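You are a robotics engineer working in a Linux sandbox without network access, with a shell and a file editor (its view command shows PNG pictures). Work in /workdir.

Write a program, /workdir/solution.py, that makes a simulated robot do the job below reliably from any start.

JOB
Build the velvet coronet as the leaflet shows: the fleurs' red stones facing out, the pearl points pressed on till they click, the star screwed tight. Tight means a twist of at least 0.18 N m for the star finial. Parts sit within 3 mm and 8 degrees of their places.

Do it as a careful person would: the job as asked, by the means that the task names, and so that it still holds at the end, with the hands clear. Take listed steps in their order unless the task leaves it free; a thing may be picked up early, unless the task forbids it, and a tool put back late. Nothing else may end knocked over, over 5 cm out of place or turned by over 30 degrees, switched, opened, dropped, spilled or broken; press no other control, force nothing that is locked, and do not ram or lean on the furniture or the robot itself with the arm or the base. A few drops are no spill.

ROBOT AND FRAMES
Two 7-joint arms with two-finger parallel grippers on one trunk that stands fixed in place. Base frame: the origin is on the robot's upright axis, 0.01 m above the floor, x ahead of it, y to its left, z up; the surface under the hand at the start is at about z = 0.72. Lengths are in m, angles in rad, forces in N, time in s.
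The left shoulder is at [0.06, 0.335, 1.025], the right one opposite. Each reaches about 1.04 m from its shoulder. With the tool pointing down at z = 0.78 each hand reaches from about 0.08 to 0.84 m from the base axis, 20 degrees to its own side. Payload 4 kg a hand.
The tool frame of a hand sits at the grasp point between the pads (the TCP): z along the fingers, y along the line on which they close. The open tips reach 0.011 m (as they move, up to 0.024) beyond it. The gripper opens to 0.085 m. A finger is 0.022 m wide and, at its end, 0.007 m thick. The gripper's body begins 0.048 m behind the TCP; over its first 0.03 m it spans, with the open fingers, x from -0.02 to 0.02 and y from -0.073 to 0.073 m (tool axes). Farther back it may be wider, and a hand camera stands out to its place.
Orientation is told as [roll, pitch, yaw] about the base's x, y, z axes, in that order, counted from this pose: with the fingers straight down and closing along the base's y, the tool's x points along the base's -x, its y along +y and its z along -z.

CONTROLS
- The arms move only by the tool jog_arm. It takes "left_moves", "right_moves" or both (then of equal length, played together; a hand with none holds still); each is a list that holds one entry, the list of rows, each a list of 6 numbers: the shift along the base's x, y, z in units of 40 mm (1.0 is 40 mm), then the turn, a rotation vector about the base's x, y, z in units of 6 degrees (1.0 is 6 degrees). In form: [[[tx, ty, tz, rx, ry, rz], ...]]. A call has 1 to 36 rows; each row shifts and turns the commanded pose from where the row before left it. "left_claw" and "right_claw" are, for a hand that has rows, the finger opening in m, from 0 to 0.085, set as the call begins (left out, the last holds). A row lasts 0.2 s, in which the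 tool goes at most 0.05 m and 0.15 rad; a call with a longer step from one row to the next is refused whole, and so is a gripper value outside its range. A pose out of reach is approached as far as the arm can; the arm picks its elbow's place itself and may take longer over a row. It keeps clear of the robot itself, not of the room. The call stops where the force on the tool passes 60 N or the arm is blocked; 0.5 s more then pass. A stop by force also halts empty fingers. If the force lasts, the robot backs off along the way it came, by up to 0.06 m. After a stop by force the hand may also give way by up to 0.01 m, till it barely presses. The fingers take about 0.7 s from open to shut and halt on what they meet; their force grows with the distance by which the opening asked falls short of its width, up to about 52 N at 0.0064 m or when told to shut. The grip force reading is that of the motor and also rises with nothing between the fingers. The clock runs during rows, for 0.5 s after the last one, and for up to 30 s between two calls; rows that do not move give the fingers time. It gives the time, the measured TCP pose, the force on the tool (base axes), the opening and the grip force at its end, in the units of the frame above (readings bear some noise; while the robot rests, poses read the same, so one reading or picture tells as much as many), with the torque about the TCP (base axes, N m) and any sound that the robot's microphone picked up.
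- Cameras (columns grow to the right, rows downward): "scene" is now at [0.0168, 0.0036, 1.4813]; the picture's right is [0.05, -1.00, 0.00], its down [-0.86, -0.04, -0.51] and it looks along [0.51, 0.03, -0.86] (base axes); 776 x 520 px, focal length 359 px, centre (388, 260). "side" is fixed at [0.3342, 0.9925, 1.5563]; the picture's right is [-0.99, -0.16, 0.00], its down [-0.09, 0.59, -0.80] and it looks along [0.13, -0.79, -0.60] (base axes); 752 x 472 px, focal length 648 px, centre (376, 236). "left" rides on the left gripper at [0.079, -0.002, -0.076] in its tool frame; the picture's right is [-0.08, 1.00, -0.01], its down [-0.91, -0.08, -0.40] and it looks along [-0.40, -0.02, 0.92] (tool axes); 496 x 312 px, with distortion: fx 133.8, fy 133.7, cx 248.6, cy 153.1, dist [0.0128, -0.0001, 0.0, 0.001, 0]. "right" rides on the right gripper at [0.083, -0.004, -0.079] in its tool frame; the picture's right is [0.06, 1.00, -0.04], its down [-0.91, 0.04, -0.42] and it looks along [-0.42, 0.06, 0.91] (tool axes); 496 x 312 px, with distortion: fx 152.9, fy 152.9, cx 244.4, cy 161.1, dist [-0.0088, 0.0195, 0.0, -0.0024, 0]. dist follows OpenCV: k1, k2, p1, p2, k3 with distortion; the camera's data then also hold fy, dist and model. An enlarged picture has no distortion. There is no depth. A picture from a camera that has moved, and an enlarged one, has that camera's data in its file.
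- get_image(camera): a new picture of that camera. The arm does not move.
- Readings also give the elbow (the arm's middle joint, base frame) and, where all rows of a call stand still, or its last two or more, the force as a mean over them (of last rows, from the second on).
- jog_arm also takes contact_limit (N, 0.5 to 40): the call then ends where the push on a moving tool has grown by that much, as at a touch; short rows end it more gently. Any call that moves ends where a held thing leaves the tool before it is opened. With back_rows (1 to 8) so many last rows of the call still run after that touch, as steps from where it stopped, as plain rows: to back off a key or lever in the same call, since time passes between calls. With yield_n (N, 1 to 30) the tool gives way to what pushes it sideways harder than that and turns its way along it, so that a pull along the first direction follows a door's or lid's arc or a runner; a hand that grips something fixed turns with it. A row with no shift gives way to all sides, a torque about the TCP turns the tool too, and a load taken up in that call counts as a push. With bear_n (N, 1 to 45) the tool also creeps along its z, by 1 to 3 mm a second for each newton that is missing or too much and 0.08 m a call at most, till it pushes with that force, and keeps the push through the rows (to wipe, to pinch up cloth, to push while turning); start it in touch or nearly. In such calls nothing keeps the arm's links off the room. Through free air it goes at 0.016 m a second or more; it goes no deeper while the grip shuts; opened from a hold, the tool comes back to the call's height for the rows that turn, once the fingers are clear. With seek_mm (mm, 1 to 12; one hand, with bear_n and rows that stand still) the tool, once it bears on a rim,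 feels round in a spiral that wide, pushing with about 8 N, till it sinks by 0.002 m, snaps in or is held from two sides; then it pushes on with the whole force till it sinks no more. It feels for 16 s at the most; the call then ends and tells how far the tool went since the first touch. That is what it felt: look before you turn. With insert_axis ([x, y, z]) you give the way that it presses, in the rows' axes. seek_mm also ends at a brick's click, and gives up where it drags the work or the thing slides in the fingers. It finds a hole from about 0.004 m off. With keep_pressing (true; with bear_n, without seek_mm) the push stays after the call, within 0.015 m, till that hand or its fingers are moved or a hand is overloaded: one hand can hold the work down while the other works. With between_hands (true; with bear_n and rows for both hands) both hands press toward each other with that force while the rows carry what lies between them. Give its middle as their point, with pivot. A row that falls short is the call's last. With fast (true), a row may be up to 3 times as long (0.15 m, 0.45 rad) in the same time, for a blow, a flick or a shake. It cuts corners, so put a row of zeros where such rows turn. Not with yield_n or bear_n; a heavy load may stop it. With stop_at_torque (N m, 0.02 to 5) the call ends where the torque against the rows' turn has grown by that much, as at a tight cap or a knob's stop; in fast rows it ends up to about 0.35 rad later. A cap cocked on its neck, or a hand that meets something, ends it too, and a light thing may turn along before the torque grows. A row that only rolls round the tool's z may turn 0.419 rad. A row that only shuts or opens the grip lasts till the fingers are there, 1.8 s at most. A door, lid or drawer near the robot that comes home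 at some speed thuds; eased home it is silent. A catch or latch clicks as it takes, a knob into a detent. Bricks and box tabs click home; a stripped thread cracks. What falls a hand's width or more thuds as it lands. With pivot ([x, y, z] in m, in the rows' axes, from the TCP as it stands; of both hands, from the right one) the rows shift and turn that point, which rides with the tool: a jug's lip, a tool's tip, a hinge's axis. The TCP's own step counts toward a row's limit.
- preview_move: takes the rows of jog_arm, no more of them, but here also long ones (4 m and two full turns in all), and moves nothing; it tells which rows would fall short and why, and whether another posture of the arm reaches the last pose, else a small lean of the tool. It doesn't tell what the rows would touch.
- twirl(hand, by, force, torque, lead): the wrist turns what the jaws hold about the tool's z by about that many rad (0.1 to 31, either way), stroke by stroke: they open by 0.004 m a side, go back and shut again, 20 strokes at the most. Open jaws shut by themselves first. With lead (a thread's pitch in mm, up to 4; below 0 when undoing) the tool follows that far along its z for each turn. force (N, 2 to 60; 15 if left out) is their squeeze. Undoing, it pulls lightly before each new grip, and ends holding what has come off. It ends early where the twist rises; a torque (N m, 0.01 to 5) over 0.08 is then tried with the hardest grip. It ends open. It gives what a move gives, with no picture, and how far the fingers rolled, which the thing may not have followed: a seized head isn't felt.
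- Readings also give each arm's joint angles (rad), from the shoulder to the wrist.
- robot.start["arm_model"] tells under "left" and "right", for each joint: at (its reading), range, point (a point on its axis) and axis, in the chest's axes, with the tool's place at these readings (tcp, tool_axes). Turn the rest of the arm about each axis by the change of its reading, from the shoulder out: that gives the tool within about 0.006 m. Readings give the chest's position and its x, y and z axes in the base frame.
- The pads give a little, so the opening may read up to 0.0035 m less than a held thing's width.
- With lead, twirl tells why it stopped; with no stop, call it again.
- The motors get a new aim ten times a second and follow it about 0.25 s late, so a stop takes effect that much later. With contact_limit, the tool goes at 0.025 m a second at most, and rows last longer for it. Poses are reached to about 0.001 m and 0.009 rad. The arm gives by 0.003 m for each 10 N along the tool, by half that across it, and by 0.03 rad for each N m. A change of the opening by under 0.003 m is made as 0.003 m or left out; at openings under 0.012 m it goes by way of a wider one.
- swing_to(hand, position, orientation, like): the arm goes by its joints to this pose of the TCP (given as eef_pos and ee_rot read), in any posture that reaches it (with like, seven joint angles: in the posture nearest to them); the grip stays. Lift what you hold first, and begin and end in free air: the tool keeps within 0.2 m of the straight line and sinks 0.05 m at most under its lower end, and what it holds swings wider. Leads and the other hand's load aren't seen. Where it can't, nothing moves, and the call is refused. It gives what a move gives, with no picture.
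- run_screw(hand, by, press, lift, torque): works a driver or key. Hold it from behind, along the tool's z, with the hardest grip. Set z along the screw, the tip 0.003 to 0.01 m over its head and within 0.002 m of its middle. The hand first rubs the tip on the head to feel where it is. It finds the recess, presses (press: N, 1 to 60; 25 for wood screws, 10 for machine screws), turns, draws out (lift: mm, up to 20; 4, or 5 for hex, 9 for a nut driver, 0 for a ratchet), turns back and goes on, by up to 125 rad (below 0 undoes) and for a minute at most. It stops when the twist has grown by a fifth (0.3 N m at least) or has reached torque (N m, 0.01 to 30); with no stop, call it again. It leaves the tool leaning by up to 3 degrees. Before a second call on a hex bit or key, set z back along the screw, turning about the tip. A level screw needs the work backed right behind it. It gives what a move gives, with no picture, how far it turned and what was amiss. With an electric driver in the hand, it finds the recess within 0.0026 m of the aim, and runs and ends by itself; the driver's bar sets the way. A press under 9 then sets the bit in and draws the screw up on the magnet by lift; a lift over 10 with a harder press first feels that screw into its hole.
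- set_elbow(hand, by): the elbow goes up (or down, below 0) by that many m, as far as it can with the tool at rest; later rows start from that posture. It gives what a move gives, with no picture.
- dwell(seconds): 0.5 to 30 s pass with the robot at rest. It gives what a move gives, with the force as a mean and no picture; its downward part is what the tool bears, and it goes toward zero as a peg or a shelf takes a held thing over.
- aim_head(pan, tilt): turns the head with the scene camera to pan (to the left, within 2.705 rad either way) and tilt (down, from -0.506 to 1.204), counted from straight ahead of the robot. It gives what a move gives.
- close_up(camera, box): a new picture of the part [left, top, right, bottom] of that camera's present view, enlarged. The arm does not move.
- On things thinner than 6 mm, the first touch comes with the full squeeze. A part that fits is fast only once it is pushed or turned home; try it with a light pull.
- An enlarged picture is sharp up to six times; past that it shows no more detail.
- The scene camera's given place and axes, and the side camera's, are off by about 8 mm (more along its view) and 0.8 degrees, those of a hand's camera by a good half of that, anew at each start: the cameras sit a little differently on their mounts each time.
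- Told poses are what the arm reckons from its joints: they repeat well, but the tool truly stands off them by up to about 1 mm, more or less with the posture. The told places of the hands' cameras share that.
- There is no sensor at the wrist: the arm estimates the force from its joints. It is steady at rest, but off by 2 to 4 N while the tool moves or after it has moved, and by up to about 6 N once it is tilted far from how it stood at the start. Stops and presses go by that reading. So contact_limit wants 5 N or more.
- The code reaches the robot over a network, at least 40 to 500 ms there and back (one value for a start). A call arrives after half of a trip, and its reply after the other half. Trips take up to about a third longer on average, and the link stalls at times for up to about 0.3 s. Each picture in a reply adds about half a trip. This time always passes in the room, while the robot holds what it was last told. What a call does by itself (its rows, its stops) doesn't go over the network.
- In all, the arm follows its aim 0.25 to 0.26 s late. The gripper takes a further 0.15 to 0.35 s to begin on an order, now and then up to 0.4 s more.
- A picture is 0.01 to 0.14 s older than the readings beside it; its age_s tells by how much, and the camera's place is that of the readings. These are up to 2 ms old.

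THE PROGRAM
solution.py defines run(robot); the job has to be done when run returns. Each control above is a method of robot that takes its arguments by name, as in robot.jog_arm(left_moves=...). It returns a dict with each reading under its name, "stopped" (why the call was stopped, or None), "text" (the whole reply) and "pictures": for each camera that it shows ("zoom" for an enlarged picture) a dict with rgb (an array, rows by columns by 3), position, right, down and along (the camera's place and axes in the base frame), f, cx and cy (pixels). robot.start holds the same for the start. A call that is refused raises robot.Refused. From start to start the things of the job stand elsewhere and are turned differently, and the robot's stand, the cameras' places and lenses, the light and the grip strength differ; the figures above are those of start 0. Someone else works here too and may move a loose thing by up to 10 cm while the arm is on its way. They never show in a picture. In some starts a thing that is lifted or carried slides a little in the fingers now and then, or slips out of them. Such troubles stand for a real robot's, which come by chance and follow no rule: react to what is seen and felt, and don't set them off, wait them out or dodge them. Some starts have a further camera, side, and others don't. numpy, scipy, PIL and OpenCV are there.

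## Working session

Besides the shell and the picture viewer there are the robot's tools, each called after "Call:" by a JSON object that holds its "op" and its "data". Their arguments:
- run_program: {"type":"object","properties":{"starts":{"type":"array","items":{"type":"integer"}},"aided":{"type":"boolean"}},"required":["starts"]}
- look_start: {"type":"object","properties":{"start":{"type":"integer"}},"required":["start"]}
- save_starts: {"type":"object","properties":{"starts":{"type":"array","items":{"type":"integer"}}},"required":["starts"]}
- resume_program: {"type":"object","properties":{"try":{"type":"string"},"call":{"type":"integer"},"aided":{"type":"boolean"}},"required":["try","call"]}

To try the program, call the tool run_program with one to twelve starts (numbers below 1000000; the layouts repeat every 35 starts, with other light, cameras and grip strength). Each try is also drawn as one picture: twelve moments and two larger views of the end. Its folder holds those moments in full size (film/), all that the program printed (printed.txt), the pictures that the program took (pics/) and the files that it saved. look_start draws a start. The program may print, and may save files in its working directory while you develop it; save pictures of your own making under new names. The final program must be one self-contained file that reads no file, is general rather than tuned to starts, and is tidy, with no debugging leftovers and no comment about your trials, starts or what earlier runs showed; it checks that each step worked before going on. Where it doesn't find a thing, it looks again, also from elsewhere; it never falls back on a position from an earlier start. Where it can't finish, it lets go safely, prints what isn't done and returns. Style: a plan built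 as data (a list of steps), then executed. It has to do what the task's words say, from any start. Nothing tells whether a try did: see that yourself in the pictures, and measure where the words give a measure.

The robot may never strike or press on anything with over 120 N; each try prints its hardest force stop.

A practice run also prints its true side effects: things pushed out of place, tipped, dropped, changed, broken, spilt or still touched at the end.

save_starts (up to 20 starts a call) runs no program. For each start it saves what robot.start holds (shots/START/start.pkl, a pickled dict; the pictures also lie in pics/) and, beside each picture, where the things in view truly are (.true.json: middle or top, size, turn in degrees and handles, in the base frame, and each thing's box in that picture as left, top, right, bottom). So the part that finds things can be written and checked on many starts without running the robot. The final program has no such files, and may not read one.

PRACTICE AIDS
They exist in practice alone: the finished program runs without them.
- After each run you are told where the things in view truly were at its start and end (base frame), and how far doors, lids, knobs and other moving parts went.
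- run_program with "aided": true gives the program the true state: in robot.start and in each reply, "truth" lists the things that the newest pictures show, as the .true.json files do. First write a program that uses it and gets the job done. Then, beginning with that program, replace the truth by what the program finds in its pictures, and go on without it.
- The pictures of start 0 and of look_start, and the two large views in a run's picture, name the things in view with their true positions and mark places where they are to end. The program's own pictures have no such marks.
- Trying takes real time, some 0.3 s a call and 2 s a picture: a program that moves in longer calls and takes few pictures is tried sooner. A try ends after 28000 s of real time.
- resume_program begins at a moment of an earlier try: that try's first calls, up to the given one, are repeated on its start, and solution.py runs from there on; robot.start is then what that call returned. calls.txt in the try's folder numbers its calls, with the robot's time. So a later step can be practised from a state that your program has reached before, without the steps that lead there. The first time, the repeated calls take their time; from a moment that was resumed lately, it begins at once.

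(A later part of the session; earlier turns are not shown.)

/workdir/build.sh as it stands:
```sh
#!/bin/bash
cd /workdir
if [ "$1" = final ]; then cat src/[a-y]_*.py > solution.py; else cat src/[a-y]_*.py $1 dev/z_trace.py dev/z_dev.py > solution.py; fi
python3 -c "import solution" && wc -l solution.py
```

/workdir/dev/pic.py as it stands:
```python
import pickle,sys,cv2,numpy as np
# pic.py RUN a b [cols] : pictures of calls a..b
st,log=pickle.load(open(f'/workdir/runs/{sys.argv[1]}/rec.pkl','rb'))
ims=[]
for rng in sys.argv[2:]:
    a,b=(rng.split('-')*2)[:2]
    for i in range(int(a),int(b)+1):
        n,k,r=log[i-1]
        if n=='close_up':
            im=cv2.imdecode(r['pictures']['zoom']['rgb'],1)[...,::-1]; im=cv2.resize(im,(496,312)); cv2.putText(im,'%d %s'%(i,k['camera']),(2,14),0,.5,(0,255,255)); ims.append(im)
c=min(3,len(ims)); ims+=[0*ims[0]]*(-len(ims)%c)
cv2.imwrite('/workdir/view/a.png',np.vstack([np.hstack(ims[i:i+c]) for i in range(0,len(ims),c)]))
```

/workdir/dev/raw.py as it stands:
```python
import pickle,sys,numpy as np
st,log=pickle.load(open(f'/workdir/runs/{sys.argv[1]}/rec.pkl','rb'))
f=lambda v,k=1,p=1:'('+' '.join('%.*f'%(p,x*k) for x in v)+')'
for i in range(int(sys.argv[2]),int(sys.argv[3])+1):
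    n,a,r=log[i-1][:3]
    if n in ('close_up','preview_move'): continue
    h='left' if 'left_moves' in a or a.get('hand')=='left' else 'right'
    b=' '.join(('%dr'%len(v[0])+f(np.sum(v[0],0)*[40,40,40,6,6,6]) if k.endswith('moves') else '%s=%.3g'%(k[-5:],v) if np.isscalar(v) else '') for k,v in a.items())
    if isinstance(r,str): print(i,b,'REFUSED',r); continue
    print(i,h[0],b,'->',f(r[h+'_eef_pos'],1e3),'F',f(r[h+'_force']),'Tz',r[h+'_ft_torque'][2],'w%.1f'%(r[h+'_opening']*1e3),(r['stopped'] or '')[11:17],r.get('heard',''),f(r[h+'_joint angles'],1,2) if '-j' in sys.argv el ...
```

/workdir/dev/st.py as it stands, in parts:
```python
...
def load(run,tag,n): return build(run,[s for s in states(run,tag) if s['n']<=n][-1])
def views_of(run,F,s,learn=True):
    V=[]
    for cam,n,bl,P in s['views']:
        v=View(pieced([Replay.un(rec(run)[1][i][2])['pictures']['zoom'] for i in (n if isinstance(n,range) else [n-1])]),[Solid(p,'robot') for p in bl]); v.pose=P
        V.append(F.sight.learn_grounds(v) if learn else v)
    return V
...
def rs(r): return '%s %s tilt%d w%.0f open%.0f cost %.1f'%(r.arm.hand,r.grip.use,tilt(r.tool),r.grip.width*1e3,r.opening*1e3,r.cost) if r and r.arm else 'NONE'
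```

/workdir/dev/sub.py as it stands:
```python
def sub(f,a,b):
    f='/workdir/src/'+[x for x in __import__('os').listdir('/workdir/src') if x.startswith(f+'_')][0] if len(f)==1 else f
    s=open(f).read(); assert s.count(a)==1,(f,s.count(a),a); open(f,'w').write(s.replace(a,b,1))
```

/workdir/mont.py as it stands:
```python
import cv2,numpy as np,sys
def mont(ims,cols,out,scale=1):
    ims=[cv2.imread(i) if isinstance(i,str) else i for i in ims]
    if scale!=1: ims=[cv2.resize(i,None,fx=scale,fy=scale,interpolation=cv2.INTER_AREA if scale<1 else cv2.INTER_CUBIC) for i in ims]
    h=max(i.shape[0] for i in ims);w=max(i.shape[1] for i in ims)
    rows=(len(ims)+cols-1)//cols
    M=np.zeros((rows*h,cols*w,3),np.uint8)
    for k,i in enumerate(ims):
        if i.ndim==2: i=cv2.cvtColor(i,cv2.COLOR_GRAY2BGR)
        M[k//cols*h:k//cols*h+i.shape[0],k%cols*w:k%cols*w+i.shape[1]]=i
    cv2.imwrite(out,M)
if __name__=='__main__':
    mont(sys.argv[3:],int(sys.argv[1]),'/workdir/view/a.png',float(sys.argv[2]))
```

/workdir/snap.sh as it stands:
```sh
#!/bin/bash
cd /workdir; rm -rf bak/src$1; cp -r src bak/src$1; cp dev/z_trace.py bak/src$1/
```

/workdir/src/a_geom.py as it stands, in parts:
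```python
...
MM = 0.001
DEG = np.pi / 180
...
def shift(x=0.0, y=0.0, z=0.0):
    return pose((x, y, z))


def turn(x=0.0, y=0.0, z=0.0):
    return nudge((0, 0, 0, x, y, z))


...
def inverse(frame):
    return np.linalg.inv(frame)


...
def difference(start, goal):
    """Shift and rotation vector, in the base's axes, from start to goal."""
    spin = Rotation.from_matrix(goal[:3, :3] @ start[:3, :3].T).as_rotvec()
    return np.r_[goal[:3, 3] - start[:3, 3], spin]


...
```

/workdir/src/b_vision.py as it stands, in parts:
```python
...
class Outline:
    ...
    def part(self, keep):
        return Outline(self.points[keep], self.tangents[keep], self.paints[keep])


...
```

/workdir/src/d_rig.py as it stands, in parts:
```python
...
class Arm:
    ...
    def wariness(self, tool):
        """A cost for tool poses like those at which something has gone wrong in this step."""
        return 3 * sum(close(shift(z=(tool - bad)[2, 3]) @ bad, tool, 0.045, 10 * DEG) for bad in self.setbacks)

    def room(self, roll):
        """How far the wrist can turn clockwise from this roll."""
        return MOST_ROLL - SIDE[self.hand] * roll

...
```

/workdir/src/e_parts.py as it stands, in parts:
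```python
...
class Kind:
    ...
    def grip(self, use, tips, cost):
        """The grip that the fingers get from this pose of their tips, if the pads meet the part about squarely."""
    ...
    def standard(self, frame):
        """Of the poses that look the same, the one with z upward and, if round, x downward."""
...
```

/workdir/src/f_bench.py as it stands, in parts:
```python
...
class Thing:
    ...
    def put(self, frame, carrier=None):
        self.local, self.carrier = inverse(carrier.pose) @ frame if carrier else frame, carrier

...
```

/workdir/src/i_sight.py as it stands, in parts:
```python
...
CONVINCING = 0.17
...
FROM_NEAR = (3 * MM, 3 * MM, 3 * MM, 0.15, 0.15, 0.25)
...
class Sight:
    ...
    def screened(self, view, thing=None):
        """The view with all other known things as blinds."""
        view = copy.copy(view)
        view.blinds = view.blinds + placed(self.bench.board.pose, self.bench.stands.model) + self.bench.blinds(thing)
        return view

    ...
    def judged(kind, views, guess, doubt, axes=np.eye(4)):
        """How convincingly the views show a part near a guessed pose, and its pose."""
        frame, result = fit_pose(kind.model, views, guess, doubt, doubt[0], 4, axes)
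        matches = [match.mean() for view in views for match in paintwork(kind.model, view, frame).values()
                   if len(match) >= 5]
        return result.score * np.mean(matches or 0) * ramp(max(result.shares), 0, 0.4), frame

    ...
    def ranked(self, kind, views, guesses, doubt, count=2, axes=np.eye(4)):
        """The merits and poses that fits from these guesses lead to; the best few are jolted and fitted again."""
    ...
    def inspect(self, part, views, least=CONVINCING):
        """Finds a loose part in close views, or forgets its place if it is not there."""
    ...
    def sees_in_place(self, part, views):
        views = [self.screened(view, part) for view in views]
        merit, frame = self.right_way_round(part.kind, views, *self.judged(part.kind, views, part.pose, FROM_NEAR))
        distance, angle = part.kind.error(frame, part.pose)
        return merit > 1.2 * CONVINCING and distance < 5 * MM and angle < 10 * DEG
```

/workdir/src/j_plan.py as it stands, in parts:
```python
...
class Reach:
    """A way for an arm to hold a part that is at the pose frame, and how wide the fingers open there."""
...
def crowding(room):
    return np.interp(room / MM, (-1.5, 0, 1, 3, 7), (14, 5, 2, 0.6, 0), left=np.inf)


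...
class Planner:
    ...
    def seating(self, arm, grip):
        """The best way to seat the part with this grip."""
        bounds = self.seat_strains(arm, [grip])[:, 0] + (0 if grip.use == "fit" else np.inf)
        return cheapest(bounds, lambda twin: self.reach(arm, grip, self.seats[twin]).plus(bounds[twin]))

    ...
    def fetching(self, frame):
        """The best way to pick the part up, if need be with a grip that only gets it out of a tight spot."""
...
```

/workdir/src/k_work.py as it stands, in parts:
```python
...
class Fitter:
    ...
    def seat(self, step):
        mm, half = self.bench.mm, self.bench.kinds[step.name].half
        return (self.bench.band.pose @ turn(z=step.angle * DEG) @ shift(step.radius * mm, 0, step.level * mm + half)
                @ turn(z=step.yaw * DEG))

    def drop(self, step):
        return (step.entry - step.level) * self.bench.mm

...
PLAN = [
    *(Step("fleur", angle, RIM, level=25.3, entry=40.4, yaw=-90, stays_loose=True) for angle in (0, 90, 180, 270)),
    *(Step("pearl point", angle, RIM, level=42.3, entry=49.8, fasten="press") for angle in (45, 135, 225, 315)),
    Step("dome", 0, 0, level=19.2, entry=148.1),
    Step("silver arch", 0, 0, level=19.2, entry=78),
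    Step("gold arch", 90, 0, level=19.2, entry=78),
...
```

View /workdir/view/a.png

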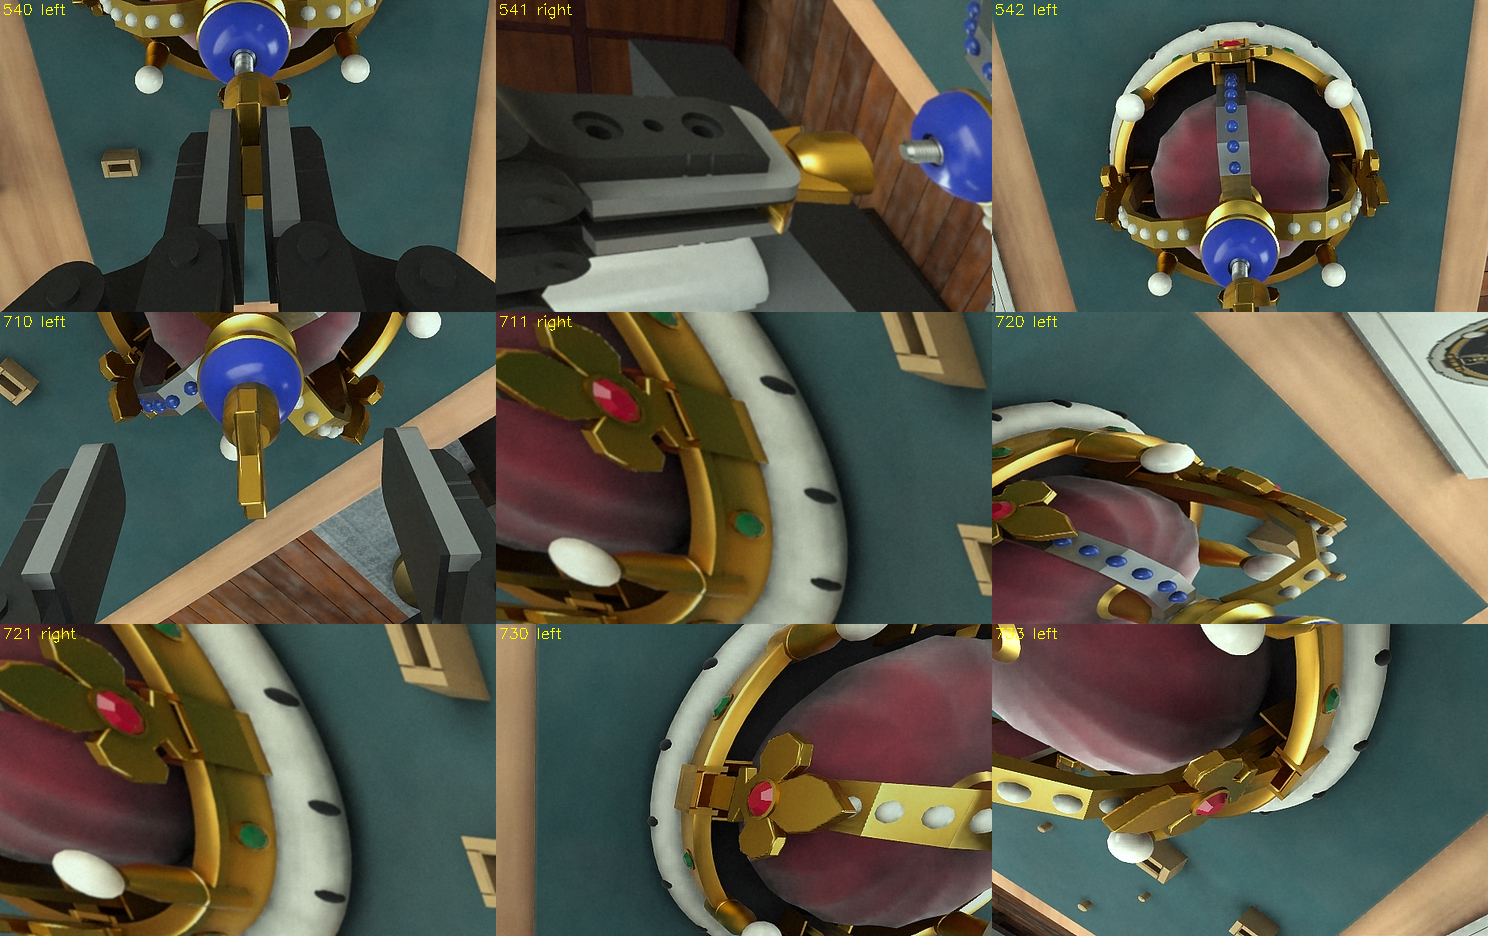

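```bash
cd /workdir; awk -F'[][]' '$2>=255 && $2<=535' runs/048_start143/trace.txt | grep -v "STEP\|TROUBLE" | cut -c1-125 | head -75
```

```text
[262]  inspect pearl point (305.1 -7.1 7.1) 0.67 t88
[265]  confirm (0.1 -0.1 -0.1 0.0 0.6 -0.2) 0.77 low 0.51 t88
[265]  close_in left pass tilt2 w12 open26 cost 5.5
[267]  gripped 12.00 (0.7 0.5 0.4 0.2 0.2 0.1)
[268]  hand_over (220.0 0.0 90.0)
[274]  confirm (0.5 0.6 -0.6 -0.2 -0.5 -0.7) 0.53 low 75.62 t55
[274]  close_in right fit tilt55 w13 open27 cost 0.9
[278]  hand_over (220.0 0.0 90.0)
[286]  confirm (-0.2 -0.2 -0.1 -0.4 0.2 0.3) 0.47 low 76.39 t54
[286]  close_in right fit tilt54 w13 open27 cost 1.1
[288]  gripped 13.10 (-0.2 -0.1 -0.2 0.1 -0.3 -0.1)
[301]  aim (0.4 0.2 0.3 -0.5 0.7 0.0) band (0.7 -0.2 -0.1) t0 part t1
[301]  insert right fit tilt1 w13 open27 cost 0.0
[303]   ! jog_arm touch snap
[303]  inserted (0.1 -0.0 -0.3 0.0 0.1 0.1) F (-0.4 -0.8 0.8)
[303]  bear (0.0 0.0 0.0 0.0 0.0 0.0) F (-0.4 -0.8 0.8)
[308]  inplace True 0.60 (-0.6 0.2 -0.5 -0.1 1.0 3.0) t0
[316]  inspect pearl point (176.0 -124.4 7.2) 0.66 t88
[319]  confirm (0.0 0.2 -0.0 0.6 -1.3 -0.1) 0.64 low 0.67 t89
[319]  close_in left pass tilt16 w12 open16 cost 8.7
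[328]  inspect pearl point (175.9 -124.4 6.7) 0.70 t88
[331]  confirm (0.1 -0.1 0.2 0.2 -0.5 0.0) 0.81 low 0.40 t88
[331]  close_in left pass tilt2 w12 open16 cost 8.7
[332]   ! jog_arm touch 
[342] survey pe:176,-124 do:-211,-70 si:-211,38 go:-211,99 co:266,-111 or:349,-77 st:346,117
[348]  inspect pearl point (175.9 -124.4 6.3) 0.58 t88
[356]  inspect pearl point (175.8 -124.2 7.0) 0.66 t88
[359]  confirm (-0.1 0.2 -0.0 0.1 -0.2 -0.0) 0.65 low 0.42 t89
[359]  close_in left pass tilt2 w12 open16 cost 9.2
[360]   ! jog_arm touch 
[368]  inspect pearl point (175.7 -124.7 7.0) 0.68 t88
[371]  confirm (0.1 -0.2 -0.1 0.3 -0.6 0.2) 0.78 low 0.48 t88
[371]  close_in left pass tilt16 w12 open16 cost 9.9
[382] survey pe:176,-124 do:-211,-70 si:-211,38 go:-211,99 co:266,-111 or:349,-77 st:346,117
[388]  inspect pearl point (176.0 -124.3 6.5) 0.60 t88
[396]  inspect pearl point (175.9 -124.1 6.9) 0.59 t88
[399]  confirm (-0.3 0.4 -0.2 -0.3 0.7 0.2) 0.64 low 0.06 t87
[399]  close_in left pass tilt13 w12 open16 cost 9.4
[400]   ! jog_arm touch 
[408]  inspect pearl point (175.7 -124.5 6.5) 0.68 t88
[411]  confirm (0.1 -0.0 0.2 0.4 -0.9 0.1) 0.82 low 0.13 t89
[411]  close_in left pass tilt10 w12 open16 cost 9.9
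[412]   ! jog_arm touch 
[422] survey pe:176,-124 do:-211,-70 si:-211,38 go:-211,99 co:266,-111 or:349,-77 st:346,117
[428]  inspect pearl point (176.0 -124.1 6.9) 0.57 t90
[436]  inspect pearl point (175.8 -124.2 6.9) 0.64 t88
[439]  confirm (-0.0 0.3 -0.1 -0.0 0.1 0.1) 0.63 low 0.39 t88
[439]  close_in left pass tilt10 w12 open16 cost 9.8
[448]  inspect pearl point (175.9 -124.5 6.5) 0.68 t88
[453]  confirm (0.3 -0.1 -0.5 0.1 -0.2 0.3) 0.59 low -0.43 t88
[453]  close_in right pass tilt2 w12 open16 cost 9.4
[454]   ! jog_arm touch 
[464] survey pe:176,-124 do:-211,-70 si:-211,38 go:-211,99 co:266,-111 or:349,-77 st:346,117
[470]  inspect pearl point (175.9 -123.9 6.3) 0.58 t89
[478]  inspect pearl point (175.9 -124.2 6.8) 0.68 t88
[481]  confirm (0.1 -0.2 0.1 0.4 -0.8 0.3) 0.80 low 0.51 t88
[481]  close_in left pass tilt13 w12 open16 cost 9.5
[482]   ! jog_arm touch 
[492]  inspect pearl point (175.9 -124.0 6.0) 0.63 t88
[495]  confirm (-0.1 -0.1 0.4 -0.0 0.1 0.3) 0.62 low -0.14 t88
[495]  close_in right pass tilt10 w12 open16 cost 11.0
[496]   ! jog_arm touch 
[506] survey pe:176,-124 do:-211,-70 si:-211,38 go:-211,99 co:266,-111 or:349,-77 st:346,117
[512]  inspect pearl point (176.0 -124.0 6.1) 0.61 t88
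[520]  inspect pearl point (176.0 -123.9 7.1) 0.61 t88
[523]  confirm (-0.1 0.2 -0.0 0.2 -0.5 0.1) 0.73 low 0.47 t89
[523]  close_in left pass tilt28 w12 open16 cost 10.4
[525]  gripped 12.00 (0.2 -0.6 -0.1 0.1 0.0 -0.3)
[526]  hand_over (220.0 0.0 90.0)
[532]  confirm (-0.1 -0.2 -0.2 -0.3 -0.9 -0.4) 0.47 low 72.49 t25
[532]  close_in right fit tilt55 w13 open17 cost 3.8
[534]  gripped 13.10 (-0.9 0.3 0.8 -0.3 -0.1 -0.1)
```

```bash
cd /workdir && for r in "275 277" "320 322" "332 334" "360 362" "372 374" "400 402" "440 442" "454 456" "524 526"; do python3 dev/raw.py 048_start143 $r; done | cut -c1-170; python3 dev/pic.py 048_start143 316 319 331
```

```text
275 r 10r(1.2 33.6 -22.7 -0.1 -0.5 -0.7) limit=10 -> (432.8 -213.7 844.8) F (-0.6 -0.1 -1.5) Tz 0.28 w27.9   
276 r 3r(0.0 0.0 0.0 0.0 0.0 0.0) _claw=0.0274 -> (433.2 -214.2 845.3) F (-0.6 0.0 -1.7) Tz 0.26 w27.9   
277 r 4r(-0.5 -32.7 23.0 0.0 0.0 0.0) -> (433.1 -247.5 868.9) F (-0.3 -1.8 -0.6) Tz 0.27 w27.9   
320 l 9r(5.2 10.0 -38.5 -0.0 0.1 -0.0) limit=10 -> (322.0 -143.5 771.4) F (-3.2 -6.2 4.4) Tz 0.15 w15.6   
321 l 3r(0.0 0.0 0.0 0.0 0.0 0.0) _claw=0.0157 -> (322.0 -143.5 771.4) F (-3.3 -6.3 4.5) Tz 0.16 w15.6   
322 l 4r(-5.2 -9.8 38.4 0.0 0.0 0.0) -> (317.1 -151.3 808.3) F (-0.7 -0.2 -0.1) Tz 0.03 w16.0   
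332 l 9r(-1.4 -0.6 -40.2 -0.1 0.1 0.0) limit=10 -> (326.8 -136.6 781.1) F (-0.7 -1.9 2.1) Tz 0.07 w16.0 row 9   
333 l 3r(0.0 0.0 0.0 0.0 0.0 0.0) _claw=0.0157 -> (327.1 -136.5 781.1) F (-0.2 -1.8 1.3) Tz 0.07 w16.0   
334 l 4r(1.4 0.6 40.0 0.0 0.0 0.0) -> (327.9 -135.0 821.2) F (-3.0 -1.6 -0.5) Tz 0.17 w16.0   
360 l 9r(-1.2 0.1 -40.1 0.0 -0.0 -0.0) limit=10 -> (327.0 -136.4 781.3) F (-1.6 0.5 1.6) Tz 0.01 w16.0 row 9   
361 l 3r(0.0 0.0 0.0 0.0 0.0 0.0) _claw=0.0157 -> (327.3 -136.4 781.3) F (-0.8 0.3 0.2) Tz 0.01 w16.0   
362 l 4r(1.1 0.5 40.0 0.0 0.0 0.0) -> (327.9 -135.8 821.3) F (-0.4 -1.6 -1.6) Tz 0.0 w16.0   
372 l 9r(5.1 9.6 -38.6 0.1 0.0 0.2) limit=10 -> (322.7 -143.0 771.8) F (-2.2 -5.7 4.6) Tz 0.02 w16.0   
373 l 3r(0.0 0.0 0.0 0.0 0.0 0.0) _claw=0.0157 -> (322.6 -142.3 771.1) F (-1.8 -4.5 4.0) Tz 0.03 w16.0   
374 l 4r(-5.2 -9.8 38.4 0.0 0.0 0.0) -> (317.8 -150.7 809.0) F (0.0 -1.0 0.4) Tz -0.16 w16.0   
400 l 9r(8.0 4.0 -39.4 -0.0 0.1 0.2) limit=10 -> (319.4 -138.1 778.3) F (-1.2 -1.6 3.5) Tz 0.11 w16.0 row 9   
401 l 3r(0.0 0.0 0.0 0.0 0.0 0.0) _claw=0.0157 -> (319.4 -138.4 778.2) F (-1.2 -0.8 2.5) Tz 0.07 w16.0   
402 l 4r(-8.2 -3.9 38.9 0.0 0.0 0.0) -> (311.0 -142.6 817.6) F (-0.3 -1.5 -1.6) Tz -0.01 w16.0   
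440 l 9r(-4.1 6.2 -39.7 0.0 -0.0 0.1) limit=10 -> (326.8 -141.5 770.2) F (-1.1 -2.9 3.6) Tz 0.25 w16.0   
441 l 3r(0.0 0.0 0.0 0.0 0.0 0.0) _claw=0.0157 -> (326.9 -141.4 769.7) F (-1.1 -2.9 3.7) Tz 0.25 w16.0   
442 l 4r(4.0 -5.8 39.4 0.0 0.0 0.0) -> (332.2 -144.3 807.9) F (-1.5 -2.6 -0.6) Tz -0.12 w16.0   
454 r 9r(-0.7 -0.8 -39.7 0.0 -0.1 0.4) limit=10 -> (325.7 -135.1 781.4) F (-1.0 -0.2 0.3) Tz 0.13 w16.0 row 8   
455 r 3r(0.0 0.0 0.0 0.0 0.0 0.0) _claw=0.0157 -> (325.8 -135.1 781.4) F (-0.9 0.1 -0.4) Tz 0.12 w16.0   
456 r 4r(1.5 0.7 40.0 0.0 0.0 0.0) -> (327.3 -135.0 821.7) F (-0.8 -1.1 -1.3) Tz 0.18 w16.0   
524 l 9r(17.0 8.2 -35.3 0.1 0.0 0.2) limit=10 -> (315.3 -142.4 769.2) F (-1.3 -4.5 1.5) Tz -0.03 w16.0   
525 l 3r(0.0 0.0 0.0 0.0 0.0 0.0) _claw=0 -> (316.5 -141.1 768.1) F (0.2 -2.5 1.8) Tz 0.06 w12.0   
526 l 4r(0.0 0.0 30.0 0.0 0.0 0.0) -> (316.8 -140.9 798.7) F (-1.4 -1.1 -0.5) Tz 0.03 w12.0   
```

View /workdir/view/a.png

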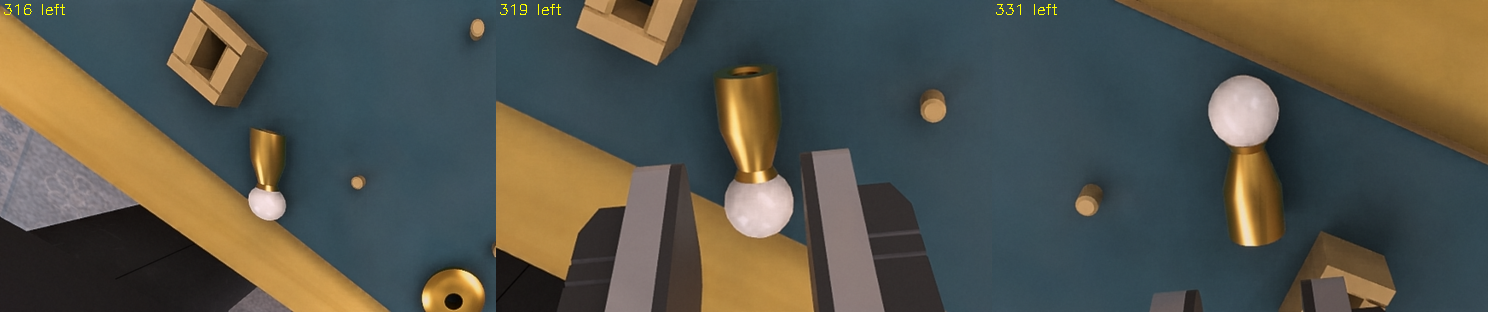

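```bash
cd /workdir/dev && cat > e46.py <<'E'
from sub import sub
sub('j', '''        self.costs = {}

    def reach(self, arm, grip, frame, obstacles=None):
        """The reach with the opening that leaves most room; its cost is that of the crowding."""
''', '''        self.caution = min(1 + 0.6 * sum(len(arm.setbacks) for arm in self.arms), 3)
        self.costs = {}

    def reach(self, arm, grip, frame, obstacles=None):
        """The reach with the opening that leaves most room. Its cost is that of the crowding, more so after setbacks."""
''')
sub('j', '''            offers.append(Reach(arm, grip, frame, grip.width + 2 * margin, crowding(room) + arm.wariness(tool)))
''', '''            cost = self.caution * crowding(room) + arm.wariness(tool)
            offers.append(Reach(arm, grip, frame, grip.width + 2 * margin, cost))
''')
sub('i', '''    def inspect(self, part, views, least=CONVINCING):
        """Finds a loose part in close views, or forgets its place if it is not there."""
''', '''    def inspect(self, part, views, least=CONVINCING, hints=()):
        """Finds a loose part in close views, or forgets its place if it is not there. Hints are further poses to try."""
''')
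sub('i', '''self.ranked(kind, views, guesses, FROM_NEAR)''', '''self.ranked(kind, views, [*guesses, *hints], FROM_NEAR)''')
sub('k', '''                self.sight.inspect(part, views, 2 * CONVINCING)
''', '''                self.sight.inspect(part, views, 2 * CONVINCING, self.perches(step))
''')
sub('k', '''    def planner(self, step, part):
''', '''    def perches(self, step):
        """The poses in which a part that has ridden up out of its seat may stand on the mouth of it."""
        foot = shift(z=-self.bench.kinds[step.name].half)
        return [self.seat(step) @ shift(0, -lean / 3 * MM, self.drop(step)) @ foot @ turn(x=lean * DEG) @ inverse(foot)
                for lean in range(-15, 16, 5) if step.stays_loose]

    def planner(self, step, part):
''')
E
python3 e46.py && cd .. && ./build.sh && cat dev/z_dev.py | head -60 && cd dev && cat > t9.py <<'E'
from st import *
F,s=load('048_start145','inspect',733); V=views_of('048_start145',F,s); p=F.bench.parts[s['part']]
st=PLAN[1]; P0=p.pose
for h in F.perches(st):
    m,f=F.sight.judged(p.kind,[F.sight.screened(v,p) for v in V],h,FROM_NEAR); print('%.2f'%m,np.round(difference(P0,f)*([1e3]*3+[57.3]*3),1))
F.sight.inspect(p,V,2*CONVINCING,F.perches(st)); print(p.known and np.round(difference(P0,p.pose)*([1e3]*3+[57.3]*3),1))
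if p.known:
    r=F.planner(st,p).fetching(p.pose); print(rs(r), rs(F.planner(st,p).seating(r.arm,r.grip)))
F,s=load('048_start143','inspect',328); p=F.bench.parts[s['part']]; 
for i in range(4):
    r=F.planner(PLAN[7],p).fetching(p.kind.standard(p.pose)); print(rs(r)); r.arm.setbacks.append(r.tool)
E
python3 t9.py
```

```text
2554 solution.py


# ---------------------------------------------------------------- DEV ONLY
import pickle, time, os, traceback
np.set_printoptions(precision=3, suppress=True, linewidth=200)
class Recorder:
    def __init__(s, robot):
        s._r=robot; s.start=robot.start; s.Refused=robot.Refused; s.log=[]; s.truth={}; s.wait=0
        s._note(robot.start)
    def _note(s,rep):
        if rep.get('truth'): s.truth=rep['truth']
    def __getattr__(s,name):
        if name.startswith('_'): raise AttributeError(name)
        def f(**a):
            t=time.time()
            try: rep=getattr(s._r,name)(**a)
            except s.Refused as e:
                s.log.append((name,a,str(e))); raise
            s.wait+=time.time()-t; rep=dict(rep,real=time.time()-t)
            s._note(rep); s.log.append((name,a,strip(rep))); return rep
        return f
def strip(rep):
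    d=dict(rep); d['pictures']={k:{**p,'rgb':cv2.imencode('.png',p['rgb'],[cv2.IMWRITE_PNG_COMPRESSION,1])[1]} for k,p in rep.get('pictures',{}).items()}
    return d
_run=run
def run(robot):
    global REC
    REC=Recorder(robot); t=time.time()
    try: _run(REC)
    except Exception: print('CRASH',traceback.format_exc()[-900:])
    finally:
        pickle.dump((strip(robot.start),REC.log),open('rec.pkl','wb'))
        pickle.dump(STATES,open('states.pkl','wb'))
        open('trace.txt','w').write('\n'.join(TRACE)+'\n')
        print('real %.0f wait %.0f cpu %.0f calls %d pics %d'%(time.time()-t,REC.wait,time.process_time(),len(REC.log),sum(n=='close_up' for n,_,_ in REC.log)))
0.04 [12.2 -0.4 15.4  3.8 14.6  1.8]
0.03 [ 8.4 -3.1 14.7  3.1  7.7  1.8]
0.04 [ 2.8 -0.9 11.3  1.7  4.5  1.1]
0.06 [-1.  -0.1 19.6 -3.8 -4.4 -1.3]
0.12 [ -4.5   0.3  14.7  -1.6 -11.6   0.7]
0.29 [ -8.5   0.9  14.8  -1.4 -11.3  -0. ]
0.29 [ -8.6   0.9  14.6  -1.2 -11.    0.1]
False
left pass tilt17 w12 open16 cost 8.2
left pass tilt17 w12 open16 cost 10.4
left shift tilt0 w14 open28 cost 11.1
left shift tilt0 w34 open48 cost 11.4
```

```bash
cd /workdir/dev && cat > e47.py <<'E'
from sub import sub
sub('i', '''    def inspect(self, part, views, least=CONVINCING, hints=()):
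        """Finds a loose part in close views, or forgets its place if it is not there. Hints are further poses to try."""
''', '''    def inspect(self, part, views, least=CONVINCING):
        """Finds a loose part in close views, or forgets its place if it is not there."""
''')
sub('i', '''self.ranked(kind, views, [*guesses, *hints], FROM_NEAR)''', '''self.ranked(kind, views, guesses, FROM_NEAR)''')
sub('k', '''                part.put(part.pose)
                self.sight.inspect(part, views, 2 * CONVINCING, self.perches(step))
''', '''                self.find_strayed(step, part, views)
''')
sub('k', '''    def verify(self, step):
''', '''    def find_strayed(self, step, part, views):
        """Looks for a part that has left its seat: on the mouth of it, and else near by."""
        seat = part.pose
        for perch in self.perches(step):
            part.put(perch)
            if self.sight.sees_in_place(part, views):
                return
        part.put(seat)
        self.sight.inspect(part, views, 2 * CONVINCING)

    def verify(self, step):
''')
E
python3 e47.py && cd .. && ./build.sh && cd dev && cat > t9.py <<'E'
from st import *
F,s=load('048_start145','inspect',733); V=views_of('048_start145',F,s); p=F.bench.parts[s['part']]
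st=PLAN[1]; P0=p.pose
d=lambda:p.known and np.round(difference(P0,p.pose)*([1e3]*3+[57.3]*3),1)
F.find_strayed(st,p,V); print(d())
F.sight.inspect(p,V); print(d())
r=F.planner(st,p).fetching(p.pose); print(rs(r), rs(F.planner(st,p).seating(r.arm,r.grip)))
E
python3 t9.py; grep -l "Replay\|resume" *.py | tr '\n' ' '; grep -n -A22 "class Replay" devlib.py; cat x_tips.py | head -30
```

```text
2563 solution.py
[-8.7  1.1 15.3 -1.2 -9.9  0. ]
[ -8.5   0.9  14.8  -1.4 -11.1  -0. ]
right shift tilt16 w40 open44 cost 11.8 NONE
cache1.py devlib.py f1.py r3.py rp.py st.py sv.py 58:class Replay:
59-    class Refused(Exception): pass
60-    class End(BaseException): pass
61-    def __init__(s,run,stop=None):
62-        st,s.log=pickle.load(open(glob.glob(f'/workdir/runs/{run}/rec.pkl')[0],'rb')); s.start=s.un(st); s.i=0; s.stop=stop or len(s.log); s.truth=st.get('truth')
63-    @staticmethod
64-    def un(r): return {**r,'pictures':{k:{**p,'rgb':cv2.imdecode(p['rgb'],1)} for k,p in r['pictures'].items()}}
65-    def __getattr__(s,name):
66-        def f(**a):
67-            if s.i>=s.stop: raise s.End()
68-            n,b,r=s.log[s.i]; s.i+=1
69-            if n!=name: print('replay diverged at',s.i,n,name); raise s.End()
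70-            if isinstance(r,str): raise s.Refused(r)
71-            if r.get('truth'): s.truth=r['truth']
72-            return s.un(r)
73-        return f
74-NAMES=['fleur']*4+['pearl point']*4+['dome','silver arch','gold arch','collar','orb','star']
75-TN={'fleur':'gold fleur','dome':'velvet dome','collar':'gold collar','orb':'blue orb','star':'star finial','band':'coronet band'}
76-def overview(s):
77-    d=pickle.load(open(f'/workdir/cache/o{s}.pkl','rb')); P=d['pose']
78-    v=View(dict(rgb=d['rgb'],f=d['f'],cx=d['middle'][0]+.5,cy=d['middle'][1]+.5,right=P[:3,0],down=P[:3,1],along=P[:3,2],position=P[:3,3]),[Solid(p,'robot') for p in d['blinds']])
79-    b=Bench(d['band'],d['board'],d['size'],NAMES); t={0:(399,109,-2.3),3:(388,124,-.4),12:(381,120,.4),1:(393,120,0),2:(385,117,0),5:(375,120,2.9)}.get(s,(375,117,0)); b.furnish(find_leaflet(v,b.board.pose),b.board.pose@shift(t[0]*MM,t[1]*MM,-8.5*MM)@turn(z=t[2]*DEG)); return b,v,d['truth']
80-def err(name,frame,truth):


_bear=Arm.bear
Arm.bear=lambda arm,f,*a: _bear(arm,8 if f==48 else f,*a)
del PLAN[8:]
```

```bash
cd /workdir && ./snap.sh 049; ./build.sh final; wc -l solution.py; python -c "import solution; print('ok')"; grep -n -i -E "open\(|pickle|imwrite|\.save|truth|debug|trial|start [0-9]" solution.py | head -20; cat build.sh; cat dev/t9.py
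```

```text
2458 solution.py
2458 solution.py
ok
#!/bin/bash
cd /workdir
if [ "$1" = final ]; then cat src/[a-y]_*.py > solution.py; else cat src/[a-y]_*.py $1 dev/z_trace.py dev/z_dev.py > solution.py; fi
python3 -c "import solution" && wc -l solution.py
from st import *
F,s=load('048_start145','inspect',733); V=views_of('048_start145',F,s); p=F.bench.parts[s['part']]
st=PLAN[1]; P0=p.pose
d=lambda:p.known and np.round(difference(P0,p.pose)*([1e3]*3+[57.3]*3),1)
F.find_strayed(st,p,V); print(d())
F.sight.inspect(p,V); print(d())
r=F.planner(st,p).fetching(p.pose); print(rs(r), rs(F.planner(st,p).seating(r.arm,r.grip)))
```

```bash
cd /workdir/dev && cat st.py | head -40; timeout 500 python t9.py
```

```text
"""from st import *; S=states(run,tag); F,s=load(run,tag,n) (last state with that tag at or before call n)"""
from devlib import *
@lru_cache(None)
def rec(run): return pickle.load(open(f'/workdir/runs/{run}/rec.pkl','rb'))
@lru_cache(None)
def allstates(run): return pickle.load(open(f'/workdir/runs/{run}/states.pkl','rb'))
def states(run,tag): return [s for s in allstates(run) if s['tag']==tag]
catalogue=lru_cache(None)(catalogue)
import devlib; devlib.catalogue=catalogue
class Dummy:
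    class Refused(Exception): pass
def build(run,s):
    d=Dummy(); d.start=Replay.un(rec(run)[0]); rig=Rig(d); rig.readings.update(s['readings'])
    b=Bench(s['band'],s['board'],s['size'],NAMES if s['parts'] else ())
    b.furnish(Thing(Kind("leaflet", leaflet_model(), 1, centred=False, grain=8),s['leaflet']),s['table'])
    for p,(l,c) in zip(b.parts,s['parts']): p.local,p.carrier=l,b.band if c=='band' else rig.arms.get(c)
    for h,(o,aim,l,g) in s['arms'].items():
        a=rig.arms[h]; a.offset,a.aim,a.load,a.grip=o,aim,None if l is None else b.parts[l],g and Grip(**g)
    for k,c in s['cams'].items(): rig.cameras[k].correction=c
    F=Fitter.__new__(Fitter); F.rig,F.bench,F.sight,F.mover,F.seated=rig,b,Sight(rig,b),Mover(rig,b),{}
    s=dict(s)
    if s.get('reach'): r=s['reach']; s['reach']=Reach(rig.arms[r['arm']],Grip(**r['grip']),r['frame'],r['opening'],r['cost'])
    return F,s
def load(run,tag,n): return build(run,[s for s in states(run,tag) if s['n']<=n][-1])
def views_of(run,F,s,learn=True):
    V=[]
    for cam,n,bl,P in s['views']:
        v=View(pieced([Replay.un(rec(run)[1][i][2])['pictures']['zoom'] for i in (n if isinstance(n,range) else [n-1])]),[Solid(p,'robot') for p in bl]); v.pose=P
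        V.append(F.sight.learn_grounds(v) if learn else v)
    return V
def tool_after(run,n,hand,offset=0):
    r=rec(run)[1][n-1][2]
    return pose(np.array(r[hand+'_eef_pos'])+offset,Rotation.from_euler('xyz',r[hand+'_ee_rot']).as_matrix())@DOWN
def tilt(T): return int(round(np.degrees(np.arccos(np.clip(-T[2,2],-1,1)))))
def rs(r): return '%s %s tilt%d w%.0f open%.0f cost %.1f'%(r.arm.hand,r.grip.use,tilt(r.tool),r.grip.width*1e3,r.opening*1e3,r.cost) if r and r.arm else 'NONE'
[-8.7  1.1 15.3 -1.2 -9.9  0. ]
[ -8.5   0.9  14.8  -1.4 -11.1  -0. ]
right shift tilt16 w40 open44 cost 11.8 NONE
```

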